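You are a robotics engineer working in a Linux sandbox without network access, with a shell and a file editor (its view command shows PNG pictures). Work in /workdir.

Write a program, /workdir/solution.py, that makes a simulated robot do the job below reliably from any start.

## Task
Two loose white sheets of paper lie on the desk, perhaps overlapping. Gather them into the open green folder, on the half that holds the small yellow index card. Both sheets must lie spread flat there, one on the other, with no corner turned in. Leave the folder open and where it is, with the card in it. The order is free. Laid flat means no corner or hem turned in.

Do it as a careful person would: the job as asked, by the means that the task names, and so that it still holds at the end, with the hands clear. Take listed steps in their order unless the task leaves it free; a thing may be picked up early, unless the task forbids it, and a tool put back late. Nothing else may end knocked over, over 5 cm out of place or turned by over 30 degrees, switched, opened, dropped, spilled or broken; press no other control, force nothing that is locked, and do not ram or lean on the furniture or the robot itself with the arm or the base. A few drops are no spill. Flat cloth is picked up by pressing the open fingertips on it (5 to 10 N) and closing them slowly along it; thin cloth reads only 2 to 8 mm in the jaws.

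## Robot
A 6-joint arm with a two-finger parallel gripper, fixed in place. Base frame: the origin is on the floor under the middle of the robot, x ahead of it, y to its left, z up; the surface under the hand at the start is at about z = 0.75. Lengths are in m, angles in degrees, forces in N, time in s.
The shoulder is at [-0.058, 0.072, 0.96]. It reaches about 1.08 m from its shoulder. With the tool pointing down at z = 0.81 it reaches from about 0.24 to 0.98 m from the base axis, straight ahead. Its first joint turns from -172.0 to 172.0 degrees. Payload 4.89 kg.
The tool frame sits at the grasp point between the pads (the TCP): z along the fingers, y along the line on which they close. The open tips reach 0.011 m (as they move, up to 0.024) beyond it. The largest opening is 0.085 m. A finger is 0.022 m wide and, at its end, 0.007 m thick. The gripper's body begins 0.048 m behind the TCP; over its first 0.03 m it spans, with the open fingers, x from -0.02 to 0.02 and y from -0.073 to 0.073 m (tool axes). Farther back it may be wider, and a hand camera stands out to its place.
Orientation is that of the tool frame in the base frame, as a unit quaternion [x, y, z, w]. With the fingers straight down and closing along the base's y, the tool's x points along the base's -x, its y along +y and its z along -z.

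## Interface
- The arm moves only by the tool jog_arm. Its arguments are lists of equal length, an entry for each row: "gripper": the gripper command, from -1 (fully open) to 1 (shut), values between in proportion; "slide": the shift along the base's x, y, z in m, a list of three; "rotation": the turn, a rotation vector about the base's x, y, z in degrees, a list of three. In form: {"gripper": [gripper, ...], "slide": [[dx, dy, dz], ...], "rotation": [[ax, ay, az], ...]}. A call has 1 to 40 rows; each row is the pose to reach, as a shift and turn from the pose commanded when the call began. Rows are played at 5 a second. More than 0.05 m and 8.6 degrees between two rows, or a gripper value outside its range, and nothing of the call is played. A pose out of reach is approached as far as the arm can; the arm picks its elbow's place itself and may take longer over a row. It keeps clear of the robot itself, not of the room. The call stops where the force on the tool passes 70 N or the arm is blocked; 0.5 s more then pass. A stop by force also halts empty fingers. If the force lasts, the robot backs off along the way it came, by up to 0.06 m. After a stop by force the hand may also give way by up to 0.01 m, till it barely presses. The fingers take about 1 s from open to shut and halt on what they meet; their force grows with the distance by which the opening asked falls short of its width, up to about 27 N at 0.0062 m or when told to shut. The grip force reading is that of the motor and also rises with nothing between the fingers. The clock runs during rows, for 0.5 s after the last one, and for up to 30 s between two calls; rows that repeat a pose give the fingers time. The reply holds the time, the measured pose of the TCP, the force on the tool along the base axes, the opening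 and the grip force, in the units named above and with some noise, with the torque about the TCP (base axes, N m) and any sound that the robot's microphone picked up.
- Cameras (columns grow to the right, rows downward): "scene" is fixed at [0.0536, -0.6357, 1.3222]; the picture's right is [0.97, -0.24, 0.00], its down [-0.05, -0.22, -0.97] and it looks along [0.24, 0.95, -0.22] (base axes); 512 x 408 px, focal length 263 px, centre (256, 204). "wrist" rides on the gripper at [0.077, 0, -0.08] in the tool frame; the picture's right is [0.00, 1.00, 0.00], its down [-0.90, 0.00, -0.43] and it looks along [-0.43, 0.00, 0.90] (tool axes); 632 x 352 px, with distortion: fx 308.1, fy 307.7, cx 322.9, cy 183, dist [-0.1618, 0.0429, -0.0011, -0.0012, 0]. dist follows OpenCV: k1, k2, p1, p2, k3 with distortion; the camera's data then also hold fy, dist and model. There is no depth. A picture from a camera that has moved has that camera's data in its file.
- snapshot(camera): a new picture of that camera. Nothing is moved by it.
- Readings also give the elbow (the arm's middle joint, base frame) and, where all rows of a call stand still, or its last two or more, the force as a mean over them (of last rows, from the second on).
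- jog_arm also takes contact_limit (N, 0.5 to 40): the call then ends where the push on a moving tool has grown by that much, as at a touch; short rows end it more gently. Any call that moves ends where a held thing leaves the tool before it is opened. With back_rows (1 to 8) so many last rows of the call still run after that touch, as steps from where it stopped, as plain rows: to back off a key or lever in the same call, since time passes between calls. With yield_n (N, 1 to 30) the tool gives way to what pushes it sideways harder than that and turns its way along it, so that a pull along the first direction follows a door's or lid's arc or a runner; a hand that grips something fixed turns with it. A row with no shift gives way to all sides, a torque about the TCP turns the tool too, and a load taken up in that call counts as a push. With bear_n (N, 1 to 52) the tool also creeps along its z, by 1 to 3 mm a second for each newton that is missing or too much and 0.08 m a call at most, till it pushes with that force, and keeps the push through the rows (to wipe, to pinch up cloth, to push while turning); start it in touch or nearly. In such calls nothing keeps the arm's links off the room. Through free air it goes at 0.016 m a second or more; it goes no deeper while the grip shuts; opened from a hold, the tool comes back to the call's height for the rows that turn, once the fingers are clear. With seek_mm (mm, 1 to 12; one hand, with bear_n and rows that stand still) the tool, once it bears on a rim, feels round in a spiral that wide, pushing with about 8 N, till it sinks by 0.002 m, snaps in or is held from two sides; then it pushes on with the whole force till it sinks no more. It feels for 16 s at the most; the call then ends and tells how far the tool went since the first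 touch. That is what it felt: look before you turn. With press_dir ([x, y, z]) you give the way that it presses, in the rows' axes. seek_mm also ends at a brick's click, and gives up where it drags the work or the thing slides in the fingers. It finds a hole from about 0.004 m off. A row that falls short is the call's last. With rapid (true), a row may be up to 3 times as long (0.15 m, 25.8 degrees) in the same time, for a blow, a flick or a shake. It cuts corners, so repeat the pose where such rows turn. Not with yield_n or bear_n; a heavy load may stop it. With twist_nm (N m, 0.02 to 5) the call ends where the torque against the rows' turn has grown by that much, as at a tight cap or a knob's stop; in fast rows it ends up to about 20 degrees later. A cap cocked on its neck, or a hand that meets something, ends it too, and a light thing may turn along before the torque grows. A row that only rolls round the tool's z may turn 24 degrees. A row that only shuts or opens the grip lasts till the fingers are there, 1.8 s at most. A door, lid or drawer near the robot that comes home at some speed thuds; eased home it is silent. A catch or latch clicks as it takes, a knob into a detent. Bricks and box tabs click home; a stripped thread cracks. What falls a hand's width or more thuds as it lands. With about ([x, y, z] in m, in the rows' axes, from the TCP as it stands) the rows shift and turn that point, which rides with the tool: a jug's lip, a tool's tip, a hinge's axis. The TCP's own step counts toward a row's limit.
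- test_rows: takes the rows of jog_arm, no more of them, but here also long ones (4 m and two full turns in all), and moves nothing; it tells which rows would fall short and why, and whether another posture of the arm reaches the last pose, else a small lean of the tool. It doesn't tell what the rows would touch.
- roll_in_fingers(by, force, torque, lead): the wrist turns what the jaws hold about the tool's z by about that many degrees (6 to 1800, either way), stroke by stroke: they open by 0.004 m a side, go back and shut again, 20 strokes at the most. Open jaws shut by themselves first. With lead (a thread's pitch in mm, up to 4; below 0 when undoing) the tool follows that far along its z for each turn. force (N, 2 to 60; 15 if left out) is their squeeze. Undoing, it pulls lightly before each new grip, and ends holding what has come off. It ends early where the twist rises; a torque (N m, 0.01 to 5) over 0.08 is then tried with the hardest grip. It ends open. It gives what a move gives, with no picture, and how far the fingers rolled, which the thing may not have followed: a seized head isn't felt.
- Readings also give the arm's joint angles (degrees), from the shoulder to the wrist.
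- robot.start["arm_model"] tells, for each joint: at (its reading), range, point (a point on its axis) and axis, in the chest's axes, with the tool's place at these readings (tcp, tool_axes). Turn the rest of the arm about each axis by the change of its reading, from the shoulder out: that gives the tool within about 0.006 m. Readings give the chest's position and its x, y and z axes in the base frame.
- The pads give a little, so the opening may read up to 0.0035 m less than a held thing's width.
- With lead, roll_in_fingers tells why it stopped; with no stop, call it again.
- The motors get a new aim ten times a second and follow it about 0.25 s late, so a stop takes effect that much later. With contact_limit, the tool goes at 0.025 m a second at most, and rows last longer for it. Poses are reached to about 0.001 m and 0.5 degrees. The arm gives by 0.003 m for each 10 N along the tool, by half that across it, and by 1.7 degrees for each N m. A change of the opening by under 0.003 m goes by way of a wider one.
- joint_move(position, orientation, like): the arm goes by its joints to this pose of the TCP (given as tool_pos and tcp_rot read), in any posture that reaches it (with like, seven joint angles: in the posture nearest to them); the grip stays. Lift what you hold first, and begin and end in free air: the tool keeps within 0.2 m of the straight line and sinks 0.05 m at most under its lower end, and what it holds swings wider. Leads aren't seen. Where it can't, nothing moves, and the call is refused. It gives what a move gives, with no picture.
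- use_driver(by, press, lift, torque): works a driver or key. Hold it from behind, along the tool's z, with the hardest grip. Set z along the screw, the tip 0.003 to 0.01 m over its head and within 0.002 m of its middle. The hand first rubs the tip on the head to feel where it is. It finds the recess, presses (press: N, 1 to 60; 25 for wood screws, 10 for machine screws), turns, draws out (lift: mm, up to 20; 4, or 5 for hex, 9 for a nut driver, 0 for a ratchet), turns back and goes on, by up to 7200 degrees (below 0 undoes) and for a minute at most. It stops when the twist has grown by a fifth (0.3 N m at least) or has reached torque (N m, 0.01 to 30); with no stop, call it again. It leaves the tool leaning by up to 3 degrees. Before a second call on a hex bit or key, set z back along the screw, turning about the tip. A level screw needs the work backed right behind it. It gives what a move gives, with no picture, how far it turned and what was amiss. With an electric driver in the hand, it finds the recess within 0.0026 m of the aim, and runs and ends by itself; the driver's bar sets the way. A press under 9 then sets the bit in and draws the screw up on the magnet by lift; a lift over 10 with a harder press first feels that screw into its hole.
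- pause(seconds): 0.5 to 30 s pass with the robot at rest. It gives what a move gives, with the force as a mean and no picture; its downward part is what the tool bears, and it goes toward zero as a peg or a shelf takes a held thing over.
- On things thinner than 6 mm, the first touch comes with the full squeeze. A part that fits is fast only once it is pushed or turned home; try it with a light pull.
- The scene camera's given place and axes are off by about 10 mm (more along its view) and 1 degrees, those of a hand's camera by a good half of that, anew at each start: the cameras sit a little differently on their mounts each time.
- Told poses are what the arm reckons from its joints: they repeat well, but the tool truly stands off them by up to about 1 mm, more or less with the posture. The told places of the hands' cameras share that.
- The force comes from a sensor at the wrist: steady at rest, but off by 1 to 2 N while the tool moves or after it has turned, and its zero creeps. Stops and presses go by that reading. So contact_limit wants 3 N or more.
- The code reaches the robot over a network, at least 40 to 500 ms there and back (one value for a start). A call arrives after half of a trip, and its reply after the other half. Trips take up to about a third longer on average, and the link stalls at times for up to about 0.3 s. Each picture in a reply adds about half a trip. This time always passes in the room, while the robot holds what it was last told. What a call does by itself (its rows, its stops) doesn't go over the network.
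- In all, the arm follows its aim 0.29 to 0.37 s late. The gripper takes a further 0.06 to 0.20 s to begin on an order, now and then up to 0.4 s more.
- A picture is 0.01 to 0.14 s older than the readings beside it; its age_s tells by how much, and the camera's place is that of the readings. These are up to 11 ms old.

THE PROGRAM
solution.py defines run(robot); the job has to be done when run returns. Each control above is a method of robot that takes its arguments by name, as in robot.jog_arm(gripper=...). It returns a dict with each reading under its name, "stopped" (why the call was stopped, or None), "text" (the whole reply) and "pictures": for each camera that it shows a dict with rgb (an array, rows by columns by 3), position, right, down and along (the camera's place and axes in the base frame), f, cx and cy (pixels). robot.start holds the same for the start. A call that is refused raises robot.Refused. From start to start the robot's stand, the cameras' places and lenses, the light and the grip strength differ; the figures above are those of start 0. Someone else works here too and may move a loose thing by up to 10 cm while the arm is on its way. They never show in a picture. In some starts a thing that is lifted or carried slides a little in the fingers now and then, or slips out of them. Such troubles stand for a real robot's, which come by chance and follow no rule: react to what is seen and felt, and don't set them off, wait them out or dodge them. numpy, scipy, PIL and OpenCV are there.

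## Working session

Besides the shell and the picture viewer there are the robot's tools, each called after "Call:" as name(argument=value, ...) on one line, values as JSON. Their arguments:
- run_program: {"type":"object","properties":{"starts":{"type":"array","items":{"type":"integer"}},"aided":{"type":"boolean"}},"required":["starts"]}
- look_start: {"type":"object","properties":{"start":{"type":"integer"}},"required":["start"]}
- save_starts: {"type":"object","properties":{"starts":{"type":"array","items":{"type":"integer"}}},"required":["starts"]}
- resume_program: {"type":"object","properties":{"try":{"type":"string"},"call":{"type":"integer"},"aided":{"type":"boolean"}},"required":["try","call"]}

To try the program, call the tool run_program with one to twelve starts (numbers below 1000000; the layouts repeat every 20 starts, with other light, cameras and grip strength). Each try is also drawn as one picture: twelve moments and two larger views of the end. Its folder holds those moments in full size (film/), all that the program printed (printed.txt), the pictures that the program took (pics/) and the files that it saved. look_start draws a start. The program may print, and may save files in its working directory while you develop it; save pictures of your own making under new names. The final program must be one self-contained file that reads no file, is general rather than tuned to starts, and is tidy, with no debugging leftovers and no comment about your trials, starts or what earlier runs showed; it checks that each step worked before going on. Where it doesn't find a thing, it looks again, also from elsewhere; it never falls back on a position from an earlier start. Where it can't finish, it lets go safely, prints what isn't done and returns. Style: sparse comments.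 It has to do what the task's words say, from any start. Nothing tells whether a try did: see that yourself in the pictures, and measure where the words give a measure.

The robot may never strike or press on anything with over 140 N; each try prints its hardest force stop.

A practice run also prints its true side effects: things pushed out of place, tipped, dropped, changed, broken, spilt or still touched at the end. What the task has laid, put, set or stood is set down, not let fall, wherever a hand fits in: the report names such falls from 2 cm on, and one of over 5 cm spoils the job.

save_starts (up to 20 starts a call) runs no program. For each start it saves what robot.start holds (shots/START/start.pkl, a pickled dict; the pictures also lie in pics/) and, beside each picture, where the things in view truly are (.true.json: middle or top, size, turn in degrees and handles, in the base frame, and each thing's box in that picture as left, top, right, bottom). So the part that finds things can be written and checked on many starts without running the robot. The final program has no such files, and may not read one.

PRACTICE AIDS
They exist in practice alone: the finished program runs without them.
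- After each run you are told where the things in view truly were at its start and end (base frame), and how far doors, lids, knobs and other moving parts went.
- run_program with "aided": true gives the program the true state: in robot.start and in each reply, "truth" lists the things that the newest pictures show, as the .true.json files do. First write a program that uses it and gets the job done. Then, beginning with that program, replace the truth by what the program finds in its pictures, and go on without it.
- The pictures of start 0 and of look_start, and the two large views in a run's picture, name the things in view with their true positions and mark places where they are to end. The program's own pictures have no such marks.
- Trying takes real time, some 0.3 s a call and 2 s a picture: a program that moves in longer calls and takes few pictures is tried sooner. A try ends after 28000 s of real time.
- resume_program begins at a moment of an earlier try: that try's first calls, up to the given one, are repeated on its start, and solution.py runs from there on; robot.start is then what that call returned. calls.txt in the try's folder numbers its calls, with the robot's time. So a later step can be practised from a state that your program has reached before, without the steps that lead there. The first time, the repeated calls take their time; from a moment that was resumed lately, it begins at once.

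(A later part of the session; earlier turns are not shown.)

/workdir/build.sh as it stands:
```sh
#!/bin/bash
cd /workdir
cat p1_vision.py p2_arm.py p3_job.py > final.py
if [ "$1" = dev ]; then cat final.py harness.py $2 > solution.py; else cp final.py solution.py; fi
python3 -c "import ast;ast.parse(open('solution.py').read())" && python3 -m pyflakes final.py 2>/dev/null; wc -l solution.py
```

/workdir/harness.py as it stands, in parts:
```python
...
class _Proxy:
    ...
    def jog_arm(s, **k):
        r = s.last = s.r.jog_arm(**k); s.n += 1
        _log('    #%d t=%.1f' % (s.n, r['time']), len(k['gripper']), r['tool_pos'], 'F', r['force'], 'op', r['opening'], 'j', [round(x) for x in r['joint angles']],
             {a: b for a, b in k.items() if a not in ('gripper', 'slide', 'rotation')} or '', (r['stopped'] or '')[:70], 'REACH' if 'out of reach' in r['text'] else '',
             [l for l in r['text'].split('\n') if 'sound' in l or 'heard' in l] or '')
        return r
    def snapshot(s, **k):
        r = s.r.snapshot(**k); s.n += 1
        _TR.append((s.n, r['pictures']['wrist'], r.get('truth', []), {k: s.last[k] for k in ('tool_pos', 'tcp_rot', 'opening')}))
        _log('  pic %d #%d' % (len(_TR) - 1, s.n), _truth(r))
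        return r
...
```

Call:
run_program(starts=[100,101,102,103,104,105], aided=false)

```text
start 100: the program ran to its end; ended at 247 s after 111 calls; force stops 0; side effects: none; picture: runs/020_start100/film.png
truly, at the start (base frame, m): sheet of paper middle [0.703, 0.471, 0.751], its own corners [[0.525, 0.433, 0.75], [0.679, 0.29, 0.75], [0.881, 0.508, 0.752], [0.728, 0.651, 0.751]], 100% lying open; open folder top [0.442, 0.679, 0.751], turned -19.0 degrees; sheet of paper middle [0.849, 0.323, 0.751], its own corners [[0.671, 0.285, 0.75], [0.826, 0.143, 0.75], [1.027, 0.362, 0.751], [0.872, 0.504, 0.752]], 100% lying open; right monitor power key middle [0.895, 0.024, 0.866], slid to -0.0 (shut 0.0, open 0.002); right monitor brighter key middle [0.915, 0.041, 0.867], slid to -0.0 (shut 0.0, open 0.002); right monitor dimmer key middle [0.931, 0.055, 0.868], slid to -0.0 (shut 0.0, open 0.002); right monitor screen middle [1.073, 0.158, 1.002], turned to 1.6 degrees (shut 0.0, open 12.0)
truly, at the end (base frame, m): open folder top [0.442, 0.679, 0.751], turned -19.0 degrees; sheet of paper middle [0.44, 0.679, 0.753], its own corners [[0.292, 0.575, 0.752], [0.489, 0.504, 0.752], [0.589, 0.784, 0.752], [0.392, 0.855, 0.752]], 100% lying open; folder cover middle [0.212, 0.758, 0.751], turned to 180.0 degrees (shut 0.0, open 180.0); green folder middle [0.438, 0.68, 0.753], turned -19.0 degrees; left monitor screen middle [0.587, 0.948, 1.003], turned to 0.0 degrees (shut 0.0, open 12.0)
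truly, parts that move: right monitor power key slides from 0 (shut) to 2 (open) mm: -0 at the start, -0 to -0 on the way, -0 at the end; right monitor brighter key slides from 0 (shut) to 2 (open) mm: -0 at the start, -0 to -0 on the way, -0 at the end; right monitor dimmer key slides from 0 (shut) to 2 (open) mm: -0 at the start, -0 to -0 on the way, -0 at the end; right monitor screen turns from 0 (shut) to 12 (open) degrees: 1.6 at the start, 1.6 to 1.6 on the way, 1.6 at the end; folder cover turns from 0 (shut) to 180 (open) degrees: 180 at the start, 180 to 180 on the way, 180 at the end; left monitor screen turns from 0 (shut) to 12 (open) degrees: 0 at the start, 0 to 0 on the way, 0 at the end; left monitor dimmer key slides from 0 (shut) to 2 (open) mm: -0 at the start, -0 to -0 on the way, -0 at the end; left monitor brighter key slides from 0 (shut) to 2 (open) mm: -0 at the start, -0 to -0 on the way, -0 at the end
Both sheets lie in the folder.

start 101: the program ran to its end; ended at 340 s after 146 calls; force stops 0; side effects: none; picture: runs/020_start101/film.png
truly, at the start (base frame, m): sheet of paper middle [0.668, 0.506, 0.751], its own corners [[0.49, 0.469, 0.75], [0.644, 0.326, 0.75], [0.846, 0.543, 0.752], [0.693, 0.686, 0.751]], 100% lying open; open folder top [0.407, 0.714, 0.751], turned -19.0 degrees; sheet of paper middle [0.814, 0.359, 0.751], its own corners [[0.636, 0.32, 0.75], [0.791, 0.178, 0.75], [0.991, 0.397, 0.751], [0.837, 0.539, 0.752]], 100% lying open; right monitor power key middle [0.86, 0.059, 0.866], slid to -0.0 (shut 0.0, open 0.002); right monitor brighter key middle [0.879, 0.076, 0.867], slid to -0.0 (shut 0.0, open 0.002); right monitor dimmer key middle [0.896, 0.091, 0.868], slid to -0.0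 (shut 0.0, open 0.002); right monitor screen middle [1.038, 0.193, 1.002], turned to 1.6 degrees (shut 0.0, open 12.0)
truly, at the end (base frame, m): sheet of paper middle [0.402, 0.713, 0.752], its own corners [[0.256, 0.604, 0.751], [0.456, 0.539, 0.751], [0.547, 0.822, 0.752], [0.348, 0.886, 0.751]], 100% lying open; open folder top [0.407, 0.714, 0.751], turned -19.0 degrees; sheet of paper middle [0.41, 0.706, 0.758], its own corners [[0.26, 0.603, 0.752], [0.457, 0.531, 0.751], [0.558, 0.809, 0.761], [0.365, 0.881, 0.752]], 100% lying open; green folder middle [0.403, 0.715, 0.753], turned -19.0 degrees; folder cover middle [0.177, 0.793, 0.751], turned to 180.0 degrees (shut 0.0, open 180.0); left monitor screen middle [0.552, 0.983, 1.003], turned to 0.0 degrees (shut 0.0, open 12.0)
truly, parts that move: right monitor power key slides from 0 (shut) to 2 (open) mm: -0 at the start, -0 to -0 on the way, -0 at the end; right monitor brighter key slides from 0 (shut) to 2 (open) mm: -0 at the start, -0 to -0 on the way, -0 at the end; right monitor dimmer key slides from 0 (shut) to 2 (open) mm: -0 at the start, -0 to -0 on the way, -0 at the end; right monitor screen turns from 0 (shut) to 12 (open) degrees: 1.6 at the start, 1.6 to 1.6 on the way, 1.6 at the end; folder cover turns from 0 (shut) to 180 (open) degrees: 180 at the start, 180 to 180 on the way, 180 at the end; left monitor screen turns from 0 (shut) to 12 (open) degrees: 0 at the start, 0 to 0 on the way, 0 at the end; left monitor dimmer key slides from 0 (shut) to 2 (open) mm: -0 at the start, -0 to -0 on the way, -0 at the end; left monitor brighter key slides from 0 (shut) to 2 (open) mm: -0 at the start, -0 to -0 on the way, -0 at the end
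Setback: a move fell short (stopped in row 3: the held thing left the tool; the commanded pose is now the measured one).
Both sheets lie in the folder.

start 102: the program ran to its end; ended at 291 s after 114 calls; force stops 0; side effects: none; picture: runs/020_start102/film.png
truly, at the start (base frame, m): sheet of paper middle [0.633, 0.47, 0.751], its own corners [[0.455, 0.433, 0.75], [0.608, 0.29, 0.75], [0.811, 0.508, 0.752], [0.657, 0.651, 0.751]], 100% lying open; open folder top [0.372, 0.679, 0.751], turned -19.0 degrees; sheet of paper middle [0.778, 0.323, 0.751], its own corners [[0.601, 0.285, 0.75], [0.756, 0.143, 0.75], [0.956, 0.362, 0.751], [0.801, 0.504, 0.752]], 100% lying open; folder cover middle [0.141, 0.758, 0.751], turned to 180.0 degrees (shut 0.0, open 180.0)
truly, at the end (base frame, m): sheet of paper middle [0.371, 0.678, 0.752], its own corners [[0.223, 0.573, 0.751], [0.422, 0.504, 0.751], [0.519, 0.784, 0.752], [0.321, 0.853, 0.751]], 100% lying open; open folder top [0.372, 0.679, 0.751], turned -19.0 degrees; sheet of paper middle [0.372, 0.678, 0.753], its own corners [[0.223, 0.574, 0.752], [0.42, 0.503, 0.752], [0.521, 0.782, 0.752], [0.323, 0.853, 0.752]], 100% lying open; folder cover middle [0.141, 0.758, 0.751], turned to 180.0 degrees (shut 0.0, open 180.0); green folder middle [0.367, 0.68, 0.753], turned -19.0 degrees; left monitor screen middle [0.517, 0.948, 1.003], turned to 0.0 degrees (shut 0.0, open 12.0)
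truly, parts that move: folder cover turns from 0 (shut) to 180 (open) degrees: 180 at the start, 180 to 180 on the way, 180 at the end; right monitor power key slides from 0 (shut) to 2 (open) mm: -0 at the start, -0 to -0 on the way, -0 at the end; left monitor screen turns from 0 (shut) to 12 (open) degrees: 0 at the start, 0 to 0 on the way, 0 at the end; left monitor dimmer key slides from 0 (shut) to 2 (open) mm: -0 at the start, -0 to -0 on the way, -0 at the end; left monitor brighter key slides from 0 (shut) to 2 (open) mm: -0 at the start, -0 to -0 on the way, -0 at the end; left monitor power key slides from 0 (shut) to 2 (open) mm: -0 at the start, -0 to -0 on the way, -0 at the end; left mouse right button slides from 0 (shut) to 1 (open) mm: -0 at the start, -0 to -0 on the way, -0 at the end; menu key slides from 0 (shut) to 3 (open) mm: -0 at the start, -0 to -0 on the way, -0 at the end
Both sheets lie in the folder.

start 103: the program ran to its end; ended at 263 s after 112 calls; force stops 0; side effects: none; picture: runs/020_start103/film.png
truly, at the start (base frame, m): sheet of paper middle [0.704, 0.47, 0.751], its own corners [[0.526, 0.433, 0.75], [0.679, 0.29, 0.75], [0.882, 0.507, 0.752], [0.728, 0.65, 0.751]], 100% lying open; open folder top [0.443, 0.678, 0.751], turned -19.0 degrees; sheet of paper middle [0.849, 0.323, 0.751], its own corners [[0.672, 0.285, 0.75], [0.826, 0.143, 0.75], [1.027, 0.362, 0.751], [0.872, 0.504, 0.752]], 100% lying open; right monitor power key middle [0.895, 0.023, 0.866], slid to -0.0 (shut 0.0, open 0.002); right monitor brighter key middle [0.915, 0.041, 0.867], slid to -0.0 (shut 0.0, open 0.002)
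truly, at the end (base frame, m): sheet of paper middle [0.443, 0.678, 0.752], its own corners [[0.295, 0.573, 0.751], [0.493, 0.504, 0.751], [0.591, 0.784, 0.752], [0.392, 0.853, 0.751]], 100% lying open; open folder top [0.443, 0.678, 0.751], turned -19.0 degrees; sheet of paper middle [0.444, 0.679, 0.753], its own corners [[0.295, 0.574, 0.752], [0.493, 0.504, 0.752], [0.592, 0.783, 0.753], [0.394, 0.853, 0.752]], 100% lying open; folder cover middle [0.212, 0.758, 0.751], turned to 180.0 degrees (shut 0.0, open 180.0); green folder middle [0.438, 0.68, 0.753], turned -19.0 degrees; left monitor screen middle [0.588, 0.947, 1.003], turned to 0.0 degrees (shut 0.0, open 12.0)
truly, parts that move: right monitor power key slides from 0 (shut) to 2 (open) mm: -0 at the start, -0 to -0 on the way, -0 at the end; right monitor brighter key slides from 0 (shut) to 2 (open) mm: -0 at the start, -0 to -0 on the way, -0 at the end; folder cover turns from 0 (shut) to 180 (open) degrees: 180 at the start, 180 to 180 on the way, 180 at the end; left monitor screen turns from 0 (shut) to 12 (open) degrees: 0 at the start, 0 to 0 on the way, 0 at the end; left monitor dimmer key slides from 0 (shut) to 2 (open) mm: -0 at the start, -0 to -0 on the way, -0 at the end; left monitor brighter key slides from 0 (shut) to 2 (open) mm: -0 at the start, -0 to -0 on the way, -0 at the end; left monitor power key slides from 0 (shut) to 2 (open) mm: -0 at the start, -0 to -0 on the way, -0 at the end; menu key slides from 0 (shut) to 3 (open) mm: -0 at the start, -0 to -0 on the way, -0 at the end
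Both sheets lie in the folder.

start 104: the program ran to its end; ended at 282 s after 115 calls; force stops 0; side effects: none; picture: runs/020_start104/film.png
truly, at the start (base frame, m): sheet of paper middle [0.668, 0.506, 0.751], its own corners [[0.49, 0.469, 0.75], [0.644, 0.325, 0.75], [0.846, 0.543, 0.752], [0.693, 0.686, 0.751]], 100% lying open; open folder top [0.407, 0.714, 0.751], turned -19.0 degrees; sheet of paper middle [0.814, 0.359, 0.751], its own corners [[0.636, 0.32, 0.75], [0.791, 0.178, 0.75], [0.992, 0.397, 0.751], [0.837, 0.539, 0.752]], 100% lying open; right monitor power key middle [0.86, 0.059, 0.866], slid to -0.0 (shut 0.0, open 0.002); right monitor brighter key middle [0.879, 0.076, 0.867], slid to -0.0 (shut 0.0, open 0.002)
truly, at the end (base frame, m): sheet of paper middle [0.408, 0.715, 0.752], its own corners [[0.26, 0.609, 0.751], [0.459, 0.54, 0.751], [0.555, 0.821, 0.752], [0.357, 0.889, 0.751]], 100% lying open; open folder top [0.407, 0.714, 0.751], turned -19.0 degrees; sheet of paper middle [0.406, 0.713, 0.753], its own corners [[0.257, 0.609, 0.752], [0.454, 0.538, 0.752], [0.555, 0.817, 0.752], [0.358, 0.888, 0.752]], 100% lying open; folder cover middle [0.177, 0.793, 0.751], turned to 180.0 degrees (shut 0.0, open 180.0); green folder middle [0.403, 0.715, 0.753], turned -19.0 degrees; left monitor screen middle [0.552, 0.983, 1.003], turned to 0.0 degrees (shut 0.0, open 12.0)
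truly, parts that move: right monitor power key slides from 0 (shut) to 2 (open) mm: -0 at the start, -0 to -0 on the way, -0 at the end; right monitor brighter key slides from 0 (shut) to 2 (open) mm: -0 at the start, -0 to -0 on the way, -0 at the end; folder cover turns from 0 (shut) to 180 (open) degrees: 180 at the start, 180 to 180 on the way, 180 at the end; left monitor screen turns from 0 (shut) to 12 (open) degrees: 0 at the start, 0 to 0 on the way, 0 at the end; left monitor dimmer key slides from 0 (shut) to 2 (open) mm: -0 at the start, -0 to -0 on the way, -0 at the end; left monitor brighter key slides from 0 (shut) to 2 (open) mm: -0 at the start, -0 to -0 on the way, -0 at the end; left monitor power key slides from 0 (shut) to 2 (open) mm: -0 at the start, -0 to -0 on the way, -0 at the end; menu key slides from 0 (shut) to 3 (open) mm: -0 at the start, -0 to -0 on the way, -0 at the end
Both sheets lie in the folder.

start 105: the program ran to its end; ended at 260 s after 111 calls; force stops 0; side effects: none; picture: runs/020_start105/film.png
truly, at the start (base frame, m): sheet of paper middle [0.633, 0.47, 0.751], its own corners [[0.455, 0.433, 0.75], [0.608, 0.29, 0.75], [0.811, 0.508, 0.752], [0.657, 0.651, 0.751]], 100% lying open; open folder top [0.372, 0.679, 0.751], turned -19.0 degrees; sheet of paper middle [0.778, 0.323, 0.751], its own corners [[0.601, 0.285, 0.75], [0.756, 0.143, 0.75], [0.956, 0.362, 0.751], [0.801, 0.504, 0.752]], 100% lying open; green folder middle [0.367, 0.68, 0.753], turned -19.0 degrees; index card middle [0.372, 0.679, 0.752], turned -45.0 degrees; folder cover middle [0.141, 0.758, 0.751], turned to 180.0 degrees (shut 0.0, open 180.0)
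truly, at the end (base frame, m): sheet of paper middle [0.37, 0.679, 0.752], its own corners [[0.222, 0.573, 0.751], [0.42, 0.504, 0.751], [0.518, 0.784, 0.752], [0.32, 0.853, 0.751]], 100% lying open; open folder top [0.372, 0.679, 0.751], turned -19.0 degrees; sheet of paper middle [0.37, 0.679, 0.753], its own corners [[0.222, 0.574, 0.752], [0.42, 0.504, 0.752], [0.519, 0.784, 0.752], [0.321, 0.854, 0.752]], 100% lying open; folder cover middle [0.141, 0.758, 0.751], turned to 180.0 degrees (shut 0.0, open 180.0); green folder middle [0.367, 0.68, 0.753], turned -19.0 degrees; left monitor screen middle [0.517, 0.948, 1.003], turned to 0.0 degrees (shut 0.0, open 12.0)
truly, parts that move: folder cover turns from 0 (shut) to 180 (open) degrees: 180 at the start, 180 to 180 on the way, 180 at the end; right monitor power key slides from 0 (shut) to 2 (open) mm: -0 at the start, -0 to -0 on the way, -0 at the end; right monitor brighter key slides from 0 (shut) to 2 (open) mm: -0 at the start, -0 to -0 on the way, -0 at the end; left monitor screen turns from 0 (shut) to 12 (open) degrees: 0 at the start, 0 to 0 on the way, 0 at the end; left monitor dimmer key slides from 0 (shut) to 2 (open) mm: -0 at the start, -0 to -0 on the way, -0 at the end; left monitor brighter key slides from 0 (shut) to 2 (open) mm: -0 at the start, -0 to -0 on the way, -0 at the end; left monitor power key slides from 0 (shut) to 2 (open) mm: -0 at the start, -0 to -0 on the way, -0 at the end; menu key slides from 0 (shut) to 3 (open) mm: -0 at the start, -0 to -0 on the way, -0 at the end
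Both sheets lie in the folder.
```

View /workdir/runs/020_start101/film.png

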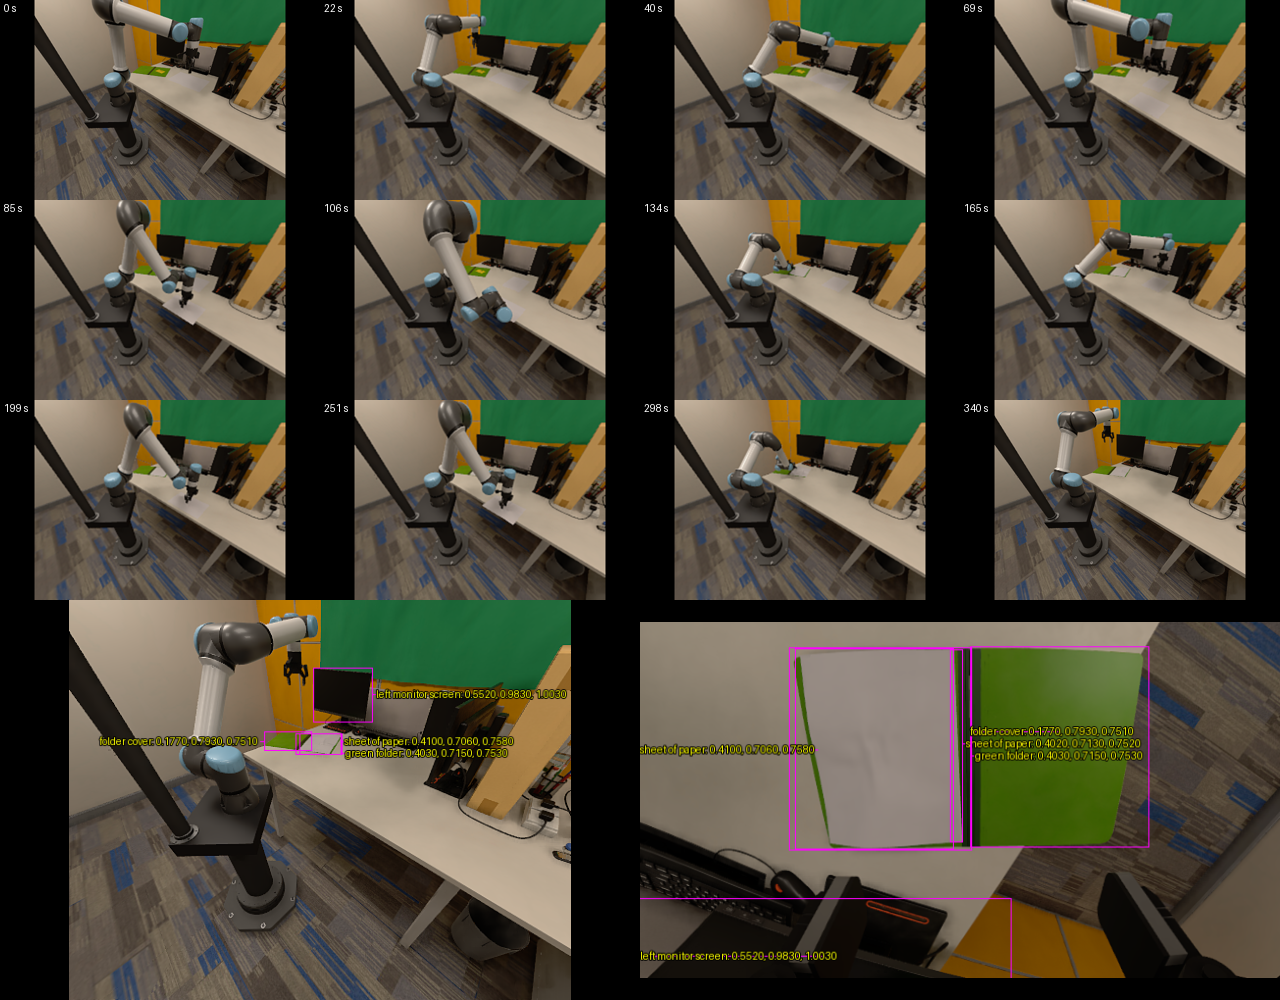

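```bash
cd /workdir && ls runs/020_start101 runs/020_start101/pics | tr '\n' ' '; sed -n '88,150p' runs/020_start101/calls.txt | cut -c1-110 | awk '{printf "%s | ", $0}' | cut -c1-3000
```

```text
runs/020_start101: calls.txt film film.png pics printed.txt solution.py  runs/020_start101/pics: 000_scene.json 000_scene.png 000_wrist.json 000_wrist.png 002_wrist.json 002_wrist.png 005_wrist.json 005_wrist.png 007_wrist.json 007_wrist.png 011_wrist.json 011_wrist.png 015_wrist.json 015_wrist.png 019_wrist.json 019_wrist.png 024_wrist.json 024_wrist.png 027_wrist.json 027_wrist.png 042_wrist.json 042_wrist.png 045_wrist.json 045_wrist.png 057_wrist.json 057_wrist.png 070_wrist.json 070_wrist.png 084_wrist.json 084_wrist.png 088_wrist.json 088_wrist.png 091_wrist.json 091_wrist.png 103_wrist.json 103_wrist.png 105_wrist.json 105_wrist.png 116_wrist.json 116_wrist.png 118_wrist.json 118_wrist.png 121_wrist.json 121_wrist.png 124_wrist.json 124_wrist.png 130_wrist.json 130_wrist.png 132_wrist.json 132_wrist.png 142_wrist.json 142_wrist.png 153_wrist.json 153_wrist.png 166_wrist.json 166_wrist.png 169_wrist.json 169_wrist.png 179_wrist.json 179_wrist.png 88 211.0 s jog_arm | 89 215.2 s jog_arm | 90 215.6 s snapshot | 91 219.5 s jog_arm | 92 219.9 s snapshot | 93 223.9 s jog_arm | 94 224.2 s snapshot | 95 225.3 s test_rows | 96 228.7 s jog_arm | 97 229.0 s snapshot | 98 229.6 s test_rows | 99 230.0 s test_rows | 100 233.8 s jog_arm | 101 237.5 s jog_arm | 102 237.8 s snapshot | 103 242.0 s jog_arm | 104 242.3 s snapshot | 105 245.2 s jog_arm | 106 247.5 s jog_arm | 107 249.0 s jog_arm | 108 250.6 s jog_arm | 109 252.2 s jog_arm | 110 254.2 s jog_arm | 111 254.5 s test_rows | 112 259.5 s jog_arm | 113 259.8 s snapshot | 114 266.2 s jog_arm | 115 268.0 s jog_arm | 116 270.8 s jog_arm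 | 117 272.8 s jog_arm | 118 276.2 s jog_arm | 119 281.8 s jog_arm | 120 287.4 s jog_arm | 121 292.8 s jog_arm | 122 293.1 s snapshot | 123 298.3 s jog_arm | 124 300.9 s jog_arm | 125 302.1 s jog_arm | 126 304.1 s jog_arm | 127 306.5 s jog_arm | 128 307.6 s jog_arm | 129 309.6 s jog_arm | 130 309.9 s test_rows | 131 314.5 s jog_arm | 132 319.1 s jog_arm | 133 319.4 s snapshot | 134 320.0 s test_rows | 135 323.0 s jog_arm | 136 323.3 s snapshot | 137 326.2 s jog_arm | 138 328.2 s jog_arm | 139 329.8 s jog_arm | 140 331.4 s jog_arm | 141 332.9 s jog_arm | 142 334.9 s jog_arm | 143 335.2 s test_rows | 144 338.6 s jog_arm | 145 338.9 s snapshot | 146 339.6 s test_rows | 
```

```bash
cd /workdir && sed -n '70,88p' runs/020_start101/calls.txt | tr '\n' '|'; ./build.sh dev
```

```text
70 168.1 s jog_arm|71 170.3 s jog_arm|72 171.9 s jog_arm|73 177.6 s jog_arm|74 183.2 s jog_arm|75 184.8 s jog_arm|76 186.8 s jog_arm|77 187.1 s test_rows|78 190.1 s jog_arm|79 190.4 s snapshot|80 195.7 s jog_arm|81 196.0 s snapshot|82 198.8 s jog_arm|83 201.1 s jog_arm|84 202.7 s jog_arm|85 206.2 s jog_arm|86 207.9 s jog_arm|87 209.1 s jog_arm|88 211.0 s jog_arm|1066 solution.py
```

Call:
run_program(starts=[101], aided=true)

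```text
start 101: the program ran to its end; ended at 275 s after 111 calls; force stops 0; side effects: none; picture: runs/021_start101/film.png
truly, at the start (base frame, m): sheet of paper middle [0.668, 0.506, 0.751], its own corners [[0.49, 0.469, 0.75], [0.644, 0.326, 0.75], [0.846, 0.543, 0.752], [0.693, 0.686, 0.751]], 100% lying open; open folder top [0.407, 0.714, 0.751], turned -19.0 degrees; sheet of paper middle [0.814, 0.359, 0.751], its own corners [[0.636, 0.32, 0.75], [0.791, 0.178, 0.75], [0.991, 0.397, 0.751], [0.837, 0.539, 0.752]], 100% lying open; right monitor power key middle [0.86, 0.059, 0.866], slid to -0.0 (shut 0.0, open 0.002); right monitor brighter key middle [0.879, 0.076, 0.867], slid to -0.0 (shut 0.0, open 0.002); right monitor dimmer key middle [0.896, 0.091, 0.868], slid to -0.0 (shut 0.0, open 0.002); right monitor screen middle [1.038, 0.193, 1.002], turned to 1.6 degrees (shut 0.0, open 12.0)
truly, at the end (base frame, m): sheet of paper middle [0.407, 0.715, 0.752], its own corners [[0.259, 0.61, 0.751], [0.457, 0.54, 0.751], [0.555, 0.82, 0.752], [0.357, 0.89, 0.751]], 100% lying open; open folder top [0.407, 0.714, 0.751], turned -19.0 degrees; sheet of paper middle [0.407, 0.715, 0.753], its own corners [[0.259, 0.61, 0.752], [0.457, 0.541, 0.752], [0.556, 0.821, 0.753], [0.357, 0.89, 0.752]], 100% lying open; green folder middle [0.403, 0.715, 0.753], turned -19.0 degrees; folder cover middle [0.176, 0.793, 0.751], turned to 180.0 degrees (shut 0.0, open 180.0); left monitor screen middle [0.552, 0.983, 1.003], turned to 0.0 degrees (shut 0.0, open 12.0)
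truly, parts that move: right monitor power key slides from 0 (shut) to 2 (open) mm: -0 at the start, -0 to -0 on the way, -0 at the end; right monitor brighter key slides from 0 (shut) to 2 (open) mm: -0 at the start, -0 to -0 on the way, -0 at the end; right monitor dimmer key slides from 0 (shut) to 2 (open) mm: -0 at the start, -0 to -0 on the way, -0 at the end; right monitor screen turns from 0 (shut) to 12 (open) degrees: 1.6 at the start, 1.6 to 1.6 on the way, 1.6 at the end; folder cover turns from 0 (shut) to 180 (open) degrees: 180 at the start, 180 to 180 on the way, 180 at the end; left monitor screen turns from 0 (shut) to 12 (open) degrees: 0 at the start, 0 to 0 on the way, 0 at the end; left monitor dimmer key slides from 0 (shut) to 2 (open) mm: -0 at the start, -0 to -0 on the way, -0 at the end; left monitor brighter key slides from 0 (shut) to 2 (open) mm: -0 at the start, -0 to -0 on the way, -0 at the end
Both sheets lie in the folder.
```

```bash
cd /workdir && sed 's/fold \[.*//; s/target.*//' runs/021_start101/log.txt | cut -c1-200 | grep -B22 -A32 -m1 TROUBLE
```

```text
(no output)
```

```bash
cd /workdir && python3 - <<'EOF'
import cv2,numpy as np
ims=[cv2.imread(f'runs/020_start101/pics/{k}_wrist.png') for k in ('088','091','103','105','121','124','130','132','142')]
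ims=[cv2.resize(i,None,fx=.75,fy=.75,interpolation=cv2.INTER_AREA) for i in ims]
cv2.imwrite('pics/a.png',np.vstack([np.hstack(ims[i:i+3]) for i in (0,3,6)]))
EOF
cat > x_dump.py <<'EOF'
def run(robot):
    r = robot.start
    print({k: r[k] for k in ('time', 'tool_pos', 'tcp_rot', 'force', 'opening', 'finger_force', 'stopped') if k in r})
    s = robot.snapshot(camera='wrist')
    for t in s.get('truth', []):
        if t['name'] == 'sheet of paper': print({k: t[k] for k in t if k in ('centre', 'own_corners', 'top_z', 'lies_open')})
    robot.snapshot(camera='scene')
EOF
cp x_dump.py solution.py
```

```text
(no output)
```

View /workdir/pics/a.png

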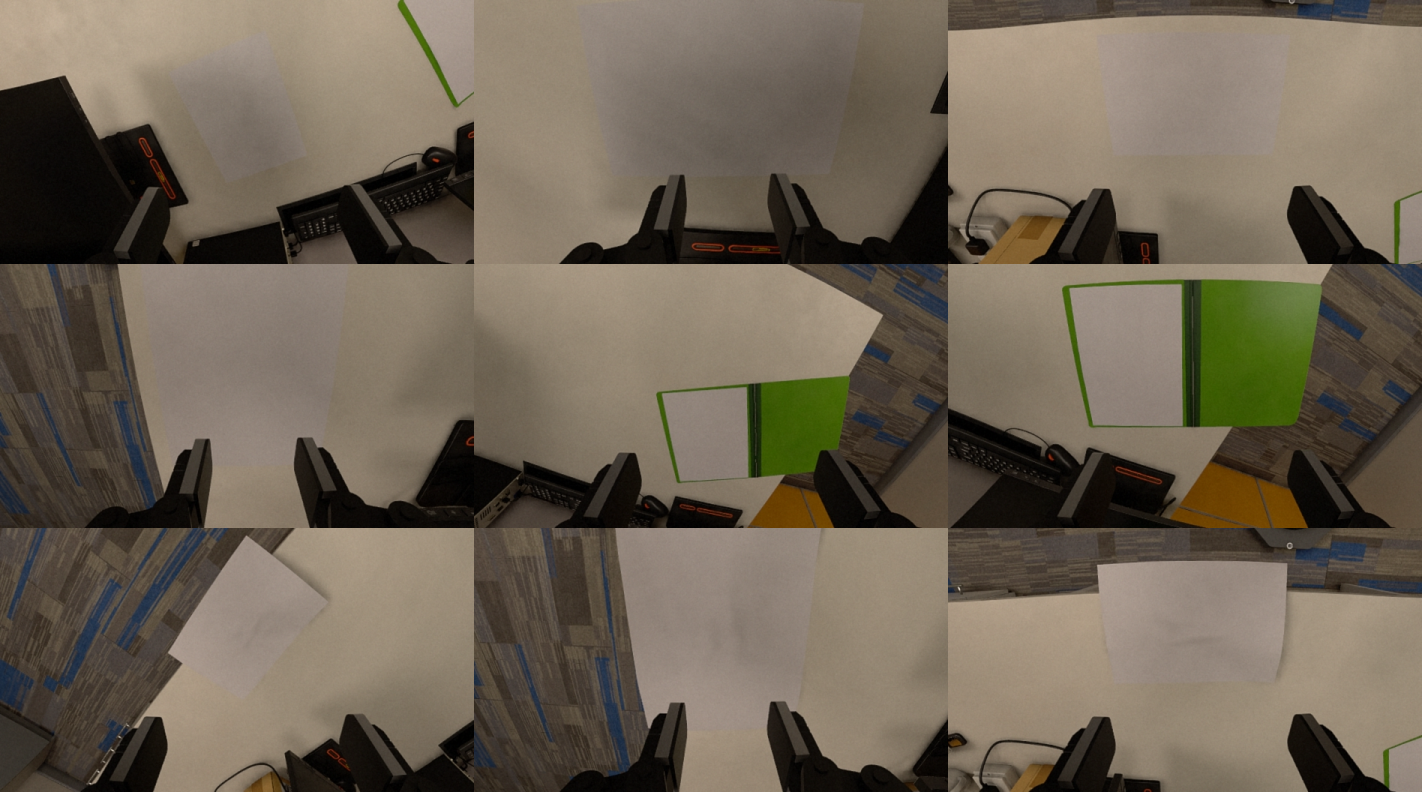

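Call:
resume_program(try="020_start101", call=85, aided=true)

```text
start 101: the program ran to its end; ended at 207 s after 2 calls; force stops 0; side effects: sheet is still touched; picture: runs/022_start101/film.png
truly, at the start (base frame, m): sheet of paper middle [0.668, 0.506, 0.751], its own corners [[0.49, 0.469, 0.75], [0.644, 0.326, 0.75], [0.846, 0.543, 0.752], [0.693, 0.686, 0.751]], 100% lying open; open folder top [0.407, 0.714, 0.751], turned -19.0 degrees; sheet of paper middle [0.814, 0.359, 0.751], its own corners [[0.636, 0.32, 0.75], [0.791, 0.178, 0.75], [0.991, 0.397, 0.751], [0.837, 0.539, 0.752]], 100% lying open; right monitor power key middle [0.86, 0.059, 0.866], slid to -0.0 (shut 0.0, open 0.002); right monitor brighter key middle [0.879, 0.076, 0.867], slid to -0.0 (shut 0.0, open 0.002); right monitor dimmer key middle [0.896, 0.091, 0.868], slid to -0.0 (shut 0.0, open 0.002); right monitor screen middle [1.038, 0.193, 1.002], turned to 1.6 degrees (shut 0.0, open 12.0)
truly, at the end (base frame, m): sheet of paper middle [0.407, 0.715, 0.752], its own corners [[0.258, 0.611, 0.751], [0.456, 0.54, 0.751], [0.556, 0.819, 0.752], [0.359, 0.89, 0.751]], 100% lying open; sheet of paper middle [0.585, -0.04, 0.758], its own corners [[0.619, -0.216, 0.759], [0.761, -0.063, 0.77], [0.544, 0.132, 0.75], [0.411, -0.008, 0.751]], 96% lying open
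truly, parts that move: right monitor power key slides from 0 (shut) to 2 (open) mm: -0 at the start, -0 to -0 on the way, -0 at the end; right monitor brighter key slides from 0 (shut) to 2 (open) mm: -0 at the start, -0 to -0 on the way, -0 at the end; right monitor dimmer key slides from 0 (shut) to 2 (open) mm: -0 at the start, -0 to -0 on the way, -0 at the end; right monitor screen turns from 0 (shut) to 12 (open) degrees: 1.6 at the start, 1.6 to 1.6 on the way, 1.6 at the end; folder cover turns from 0 (shut) to 180 (open) degrees: 180 at the start, 180 to 180 on the way, 180 at the end; left monitor screen turns from 0 (shut) to 12 (open) degrees: 0 at the start, 0 to 0 on the way, 0 at the end; keypad zero key slides from 0 (shut) to 3 (open) mm: -0 at the start, -0 to -0 on the way, -0 at the end; cable flap turns from 0 (shut) to 100 (open) degrees: 19.4 at the start, 19.4 to 19.4 on the way, 19.4 at the end
{'time': 206.2, 'tool_pos': [0.5898, -0.0364, 0.7732], 'tcp_rot': [0.381, 0.925, 0.0, 0.001], 'force': [-0.5, 0.7, 7.6], 'opening': 0.0409, 'finger_force': 2.6, 'stopped': None}
{'centre': [0.407, 0.715, 0.752], 'top_z': 0.754, 'own_corners': [[0.258, 0.611, 0.751], [0.456, 0.54, 0.751], [0.556, 0.819, 0.752], [0.359, 0.89, 0.751]], 'lies_open': 1.0}
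{'centre': [0.585, -0.04, 0.758], 'top_z': 0.788, 'own_corners': [[0.619, -0.216, 0.759], [0.761, -0.063, 0.77], [0.544, 0.132, 0.75], [0.411, -0.008, 0.751]], 'lies_open': 0.96}
```

Call:
resume_program(try="020_start101", call=84, aided=true)

```text
start 101: the program ran to its end; ended at 204 s after 2 calls; force stops 0; side effects: sheet is still touched; picture: runs/023_start101/film.png
truly, at the start (base frame, m): sheet of paper middle [0.668, 0.506, 0.751], its own corners [[0.49, 0.469, 0.75], [0.644, 0.326, 0.75], [0.846, 0.543, 0.752], [0.693, 0.686, 0.751]], 100% lying open; open folder top [0.407, 0.714, 0.751], turned -19.0 degrees; sheet of paper middle [0.814, 0.359, 0.751], its own corners [[0.636, 0.32, 0.75], [0.791, 0.178, 0.75], [0.991, 0.397, 0.751], [0.837, 0.539, 0.752]], 100% lying open; right monitor power key middle [0.86, 0.059, 0.866], slid to -0.0 (shut 0.0, open 0.002); right monitor brighter key middle [0.879, 0.076, 0.867], slid to -0.0 (shut 0.0, open 0.002); right monitor dimmer key middle [0.896, 0.091, 0.868], slid to -0.0 (shut 0.0, open 0.002); right monitor screen middle [1.038, 0.193, 1.002], turned to 1.6 degrees (shut 0.0, open 12.0)
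truly, at the end (base frame, m): sheet of paper middle [0.407, 0.715, 0.752], its own corners [[0.258, 0.611, 0.751], [0.456, 0.54, 0.751], [0.556, 0.819, 0.752], [0.359, 0.89, 0.751]], 100% lying open; open folder top [0.407, 0.714, 0.751], turned -19.0 degrees; sheet of paper middle [0.637, 0.013, 0.75], its own corners [[0.667, -0.167, 0.75], [0.816, -0.019, 0.75], [0.607, 0.192, 0.75], [0.458, 0.044, 0.75]], 100% lying open; right mouse cord middle [1.014, 0.146, 0.763]; right monitor cord middle [1.052, -0.066, 0.796]
truly, parts that move: right monitor power key slides from 0 (shut) to 2 (open) mm: -0 at the start, -0 to -0 on the way, -0 at the end; right monitor brighter key slides from 0 (shut) to 2 (open) mm: -0 at the start, -0 to -0 on the way, -0 at the end; right monitor dimmer key slides from 0 (shut) to 2 (open) mm: -0 at the start, -0 to -0 on the way, -0 at the end; right monitor screen turns from 0 (shut) to 12 (open) degrees: 1.6 at the start, 1.6 to 1.6 on the way, 1.6 at the end; folder cover turns from 0 (shut) to 180 (open) degrees: 180 at the start, 180 to 180 on the way, 180 at the end; left monitor screen turns from 0 (shut) to 12 (open) degrees: 0 at the start, 0 to 0 on the way, 0 at the end; keypad zero key slides from 0 (shut) to 3 (open) mm: -0 at the start, -0 to -0 on the way, -0 at the end; cable flap turns from 0 (shut) to 100 (open) degrees: 19.4 at the start, 19.4 to 19.4 on the way, 19.4 at the end
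{'time': 202.7, 'tool_pos': [0.6378, 0.0129, 0.7729], 'tcp_rot': [0.388, 0.922, 0.001, 0.0], 'force': [-0.8, 0.5, 7.6], 'opening': 0.0432, 'finger_force': 0.3, 'stopped': None}
{'centre': [0.407, 0.715, 0.752], 'top_z': 0.754, 'own_corners': [[0.258, 0.611, 0.751], [0.456, 0.54, 0.751], [0.556, 0.819, 0.752], [0.359, 0.89, 0.751]], 'lies_open': 1.0}
{'centre': [0.637, 0.013, 0.75], 'top_z': 0.751, 'own_corners': [[0.667, -0.167, 0.75], [0.816, -0.019, 0.75], [0.607, 0.192, 0.75], [0.458, 0.044, 0.75]], 'lies_open': 1.0}
```

```bash
cd /workdir && ls runs/022_start101/pics runs/022_start101/film | tr '\n' ' '; python3 - <<'EOF'
import cv2,numpy as np,glob
a=[cv2.imread(sorted(glob.glob(f'runs/{r}_start101/pics/*_wrist.png'))[-1]) for r in ('023','022')]
im=np.hstack(a).astype(float); im=np.clip(im*1.4,0,255)
cv2.imwrite('pics/a.png',im.astype('u1'))
EOF
grep -h "bear_n" runs/021_start101/log.txt | cut -c1-130
```

```text
runs/022_start101/film: 00_0s.png 01_13s.png 02_34s.png 03_45s.png 04_69s.png 05_80s.png 06_100s.png 07_115s.png 08_143s.png 09_165s.png 10_199s.png 11_207s.png  runs/022_start101/pics: 112_wrist.json 112_wrist.png 113_scene.json 113_scene.png     #24 t=46.8 3 [0.669, 0.5065, 0.7728] F [0.4, -0.9, 7.2] op 0.0429 j [30, 54, 0, 67, 120, 90, 73] {'bear_n': 6}   
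    #25 t=51.8 20 [0.4743, 0.3401, 0.7728] F [1.5, 1.1, 7.0] op 0.0432 j [25, 27, 0, 118, 146, 90, 68] {'bear_n': 6}   
    #26 t=56.7 20 [0.4914, 0.1607, 0.7731] F [-0.5, -2.0, 4.5] op 0.0429 j [4, 21, 0, 130, 151, 90, 12] {'bear_n': 6}   
    #27 t=61.7 20 [0.6399, 0.0132, 0.7728] F [0.3, -5.3, 5.2] op 0.0429 j [-12, 31, 0, 110, 142, 90, -57] {'bear_n': 6}   
    #37 t=81.1 3 [0.6396, 0.0132, 0.773] F [-1.2, 0.2, 5.9] op 0.0429 j [-12, 31, 0, 110, 142, 90, 33] {'bear_n': 6}   
    #38 t=83.7 8 [0.5895, -0.0366, 0.7728] F [0.9, 1.3, 4.7] op 0.0432 j [-19, 27, 0, 119, 146, 90, 26] {'bear_n': 6}   
    #72 t=171.3 3 [0.8138, 0.359, 0.7729] F [-1.1, 0.4, 5.6] op 0.0432 j [16, 60, 0, 55, 114, 90, 59] {'bear_n': 6}   
    #73 t=177.1 24 [0.6221, 0.0896, 0.7725] F [1.2, 2.1, 6.7] op 0.0432 j [-5, 30, 0, 112, 142, 90, 38] {'bear_n': 6}   
    #74 t=182.6 23 [0.6366, 0.0133, 0.7728] F [1.9, -5.0, 5.4] op 0.0435 j [-12, 31, 0, 111, 142, 90, -57] {'bear_n': 6}   
    #84 t=202.7 3 [0.6369, 0.0131, 0.773] F [-0.6, 0.9, 7.1] op 0.0432 j [-12, 31, 0, 111, 142, 90, 34] {'bear_n': 6}   
    #85 t=205.3 8 [0.5904, -0.0365, 0.7728] F [0.7, 0.6, 7.0] op 0.0432 j [-19, 27, 0, 118, 145, 90, 26] {'bear_n': 6}   
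```

View /workdir/pics/a.png

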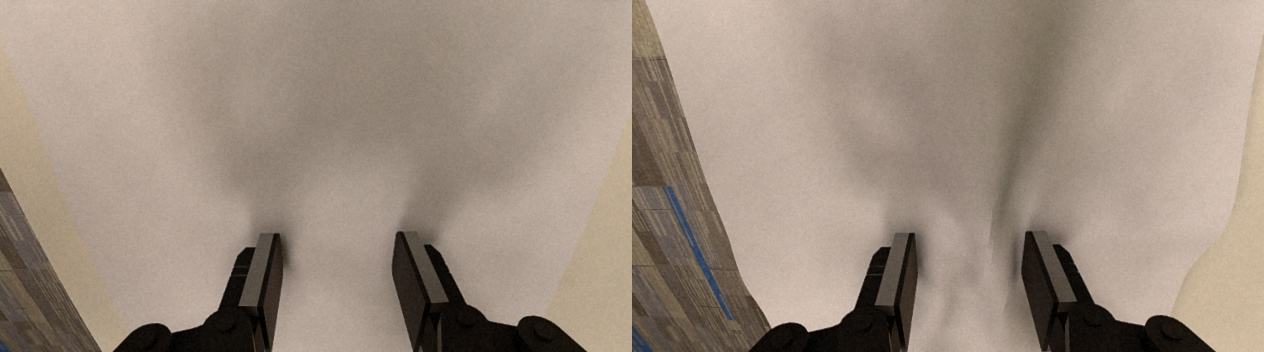

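```bash
cd /workdir && cat > solution.py <<'EOF'
def run(robot):
    print(robot.start['text'][:1500])
EOF
```

```text
(no output)
```

Call:
resume_program(try="020_start101", call=85)

```text
start 101: the program ran to its end; ended at 206 s after 0 calls; force stops 0; side effects: sheet is still touched; picture: runs/024_start101/film.png
truly, at the start (base frame, m): sheet of paper middle [0.668, 0.506, 0.751], its own corners [[0.49, 0.469, 0.75], [0.644, 0.326, 0.75], [0.846, 0.543, 0.752], [0.693, 0.686, 0.751]], 100% lying open; open folder top [0.407, 0.714, 0.751], turned -19.0 degrees; sheet of paper middle [0.814, 0.359, 0.751], its own corners [[0.636, 0.32, 0.75], [0.791, 0.178, 0.75], [0.991, 0.397, 0.751], [0.837, 0.539, 0.752]], 100% lying open; right monitor power key middle [0.86, 0.059, 0.866], slid to -0.0 (shut 0.0, open 0.002); right monitor brighter key middle [0.879, 0.076, 0.867], slid to -0.0 (shut 0.0, open 0.002); right monitor dimmer key middle [0.896, 0.091, 0.868], slid to -0.0 (shut 0.0, open 0.002); right monitor screen middle [1.038, 0.193, 1.002], turned to 1.6 degrees (shut 0.0, open 12.0)
truly, at the end (base frame, m): sheet of paper middle [0.407, 0.715, 0.752], its own corners [[0.258, 0.611, 0.751], [0.456, 0.54, 0.751], [0.556, 0.819, 0.752], [0.359, 0.89, 0.751]], 100% lying open; sheet of paper middle [0.585, -0.04, 0.758], its own corners [[0.619, -0.216, 0.759], [0.761, -0.063, 0.77], [0.544, 0.132, 0.75], [0.41, -0.008, 0.751]], 96% lying open
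truly, parts that move: right monitor power key slides from 0 (shut) to 2 (open) mm: -0 at the start, -0 to -0 on the way, -0 at the end; right monitor brighter key slides from 0 (shut) to 2 (open) mm: -0 at the start, -0 to -0 on the way, -0 at the end; right monitor dimmer key slides from 0 (shut) to 2 (open) mm: -0 at the start, -0 to -0 on the way, -0 at the end; right monitor screen turns from 0 (shut) to 12 (open) degrees: 1.6 at the start, 1.6 to 1.6 on the way, 1.6 at the end
time: 206.2
tool_pos: [0.5898, -0.0364, 0.7732]
tcp_rot: [0.381, 0.925, 0.0, 0.001]
force: [-0.5, 0.7, 7.6]
mean force: [-0.08, 0.27, 5.57]
wrist_torque: [-0.09, 0.04, -0.03]
opening: 0.0409
finger_force: 2.6
joint angles: [-18.5, 27.0, 0.0, 118.8, 145.9, 90.0, 26.3]
elbow: [0.2449, -0.0551, 1.3392]
joints allow a turn about the tool's z of: [140.0, -200.0]
chest position: [-0.0, 0.0, 0.9598]
chest axes: [[1.0, 0.0, 0.0002], [0.0, 1.0, 0.0], [-0.0002, 0.0, 1.0]]
```

```bash
cd /workdir && cat > solution.py <<'EOF'
import numpy as np
def show(robot, r, tag):
    s = robot.snapshot(camera='wrist')
    print(tag, r['time'], r['tool_pos'], r['force'], r['opening'], r['finger_force'], r['stopped'],
          [(t['centre'], t['top_z'], t['lies_open']) for t in s.get('truth', []) if t['name'] == 'sheet of paper' and t['centre'][1] < .3])
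def run(robot):
    d = np.array([0.5898 - 0.6378, -0.0364 - 0.0129, 0])
    fr = [1/6, 2/6, 3/6, 4/6, 5/6, 1, 1, 1]
    for k in range(6):
        sg = 1 - 2 * (k % 2)
        r = robot.jog_arm(gripper=[0.0] * 8, slide=[(sg * d * f).tolist() for f in fr], rotation=[[0, 0, sg * 0.9 * f] for f in fr], bear_n=6)
        show(robot, r, k)
EOF
```

```text
(no output)
```

Call:
resume_program(try="020_start101", call=84, aided=true)

```text
start 101: the program ran to its end; ended at 221 s after 12 calls; force stops 0; side effects: sheet is still touched; picture: runs/025_start101/film.png
truly, at the start (base frame, m): sheet of paper middle [0.668, 0.506, 0.751], its own corners [[0.49, 0.469, 0.75], [0.644, 0.326, 0.75], [0.846, 0.543, 0.752], [0.693, 0.686, 0.751]], 100% lying open; open folder top [0.407, 0.714, 0.751], turned -19.0 degrees; sheet of paper middle [0.814, 0.359, 0.751], its own corners [[0.636, 0.32, 0.75], [0.791, 0.178, 0.75], [0.991, 0.397, 0.751], [0.837, 0.539, 0.752]], 100% lying open; right monitor power key middle [0.86, 0.059, 0.866], slid to -0.0 (shut 0.0, open 0.002); right monitor brighter key middle [0.879, 0.076, 0.867], slid to -0.0 (shut 0.0, open 0.002); right monitor dimmer key middle [0.896, 0.091, 0.868], slid to -0.0 (shut 0.0, open 0.002); right monitor screen middle [1.038, 0.193, 1.002], turned to 1.6 degrees (shut 0.0, open 12.0)
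truly, at the end (base frame, m): sheet of paper middle [0.407, 0.715, 0.752], its own corners [[0.258, 0.611, 0.751], [0.456, 0.54, 0.751], [0.556, 0.819, 0.752], [0.359, 0.89, 0.751]], 100% lying open; open folder top [0.407, 0.714, 0.751], turned -19.0 degrees; sheet of paper middle [0.638, 0.012, 0.75], its own corners [[0.668, -0.167, 0.75], [0.817, -0.019, 0.75], [0.608, 0.192, 0.75], [0.459, 0.044, 0.75]], 100% lying open; right mouse cord middle [1.014, 0.146, 0.763]; right monitor cord middle [1.052, -0.066, 0.796]
truly, parts that move: right monitor power key slides from 0 (shut) to 2 (open) mm: -0 at the start, -0 to -0 on the way, -0 at the end; right monitor brighter key slides from 0 (shut) to 2 (open) mm: -0 at the start, -0 to -0 on the way, -0 at the end; right monitor dimmer key slides from 0 (shut) to 2 (open) mm: -0 at the start, -0 to -0 on the way, -0 at the end; right monitor screen turns from 0 (shut) to 12 (open) degrees: 1.6 at the start, 1.6 to 1.6 on the way, 1.6 at the end
0 205.3 [0.5907, -0.0366, 0.7729] [0.6, -0.2, 5.0] 0.0423 0.4 None [([0.591, -0.037, 0.75], 0.751, 1.0)]
1 208.4 [0.6387, 0.0126, 0.7727] [-1.4, -0.8, 4.9] 0.0423 0.0 None [([0.638, 0.012, 0.75], 0.751, 1.0)]
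2 211.4 [0.5904, -0.0369, 0.7729] [0.8, 1.1, 6.0] 0.0429 0.2 None [([0.591, -0.037, 0.75], 0.751, 1.0)]
3 214.5 [0.638, 0.0127, 0.773] [-1.8, 0.1, 7.0] 0.0429 0.5 None [([0.638, 0.013, 0.75], 0.751, 1.0)]
4 217.6 [0.5906, -0.0363, 0.7731] [1.0, 0.9, 5.3] 0.0423 0.2 None [([0.59, -0.036, 0.75], 0.751, 1.0)]
5 220.7 [0.6377, 0.0127, 0.7728] [-0.2, -0.8, 4.9] 0.0423 0.0 None [([0.638, 0.012, 0.75], 0.751, 1.0)]
```

```bash
cd /workdir && cat > solution.py <<'EOF'
import numpy as np
def sheet(r):
    return [(t['centre'], t['top_z'], t['lies_open']) for t in r.get('truth', []) if t['name'] == 'sheet of paper' and t['centre'][1] < .3]
def run(robot):
    rng = np.random.default_rng(1)
    robot.snapshot(camera='wrist')
    r = robot.start; home = np.array(r['tool_pos']); t0 = r['time']; D = []; yaw = 0
    d = np.array([0.5898 - 0.6378, -0.0364 - 0.0129, 0])
    fr = [1/6, 2/6, 3/6, 4/6, 5/6, 1, 1, 1]
    for k in range(160):
        goal = home + d * (1 - k % 2) + np.append(rng.normal(0, 0.0015, 2), 0)
        s = goal - r['tool_pos']; s[2] = 0
        ny = rng.normal(0, 0.7); a = ny - yaw; yaw = ny
        r = robot.jog_arm(gripper=[0.0] * 8, slide=[(s * f).tolist() for f in fr], rotation=[[0, 0, a * f] for f in fr], bear_n=6)
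        dt = r['time'] - t0; t0 = r['time']; D.append((dt, r['opening'], r['finger_force'], r['tool_pos'][2]))
        sh = sheet(r)
        if dt > 3.1 or r['finger_force'] > 1.5 or r['stopped'] or (sh and sh[0][1] > 0.753) or k % 40 == 0:
            print(k, round(dt, 2), r['tool_pos'], r['force'], r['opening'], r['finger_force'], r['stopped'], sh)
            if sh and sh[0][1] > 0.76: break
    print(np.percentile(D, [0, 5, 50, 95, 100], axis=0).round(4))
EOF
```

```text
(no output)
```

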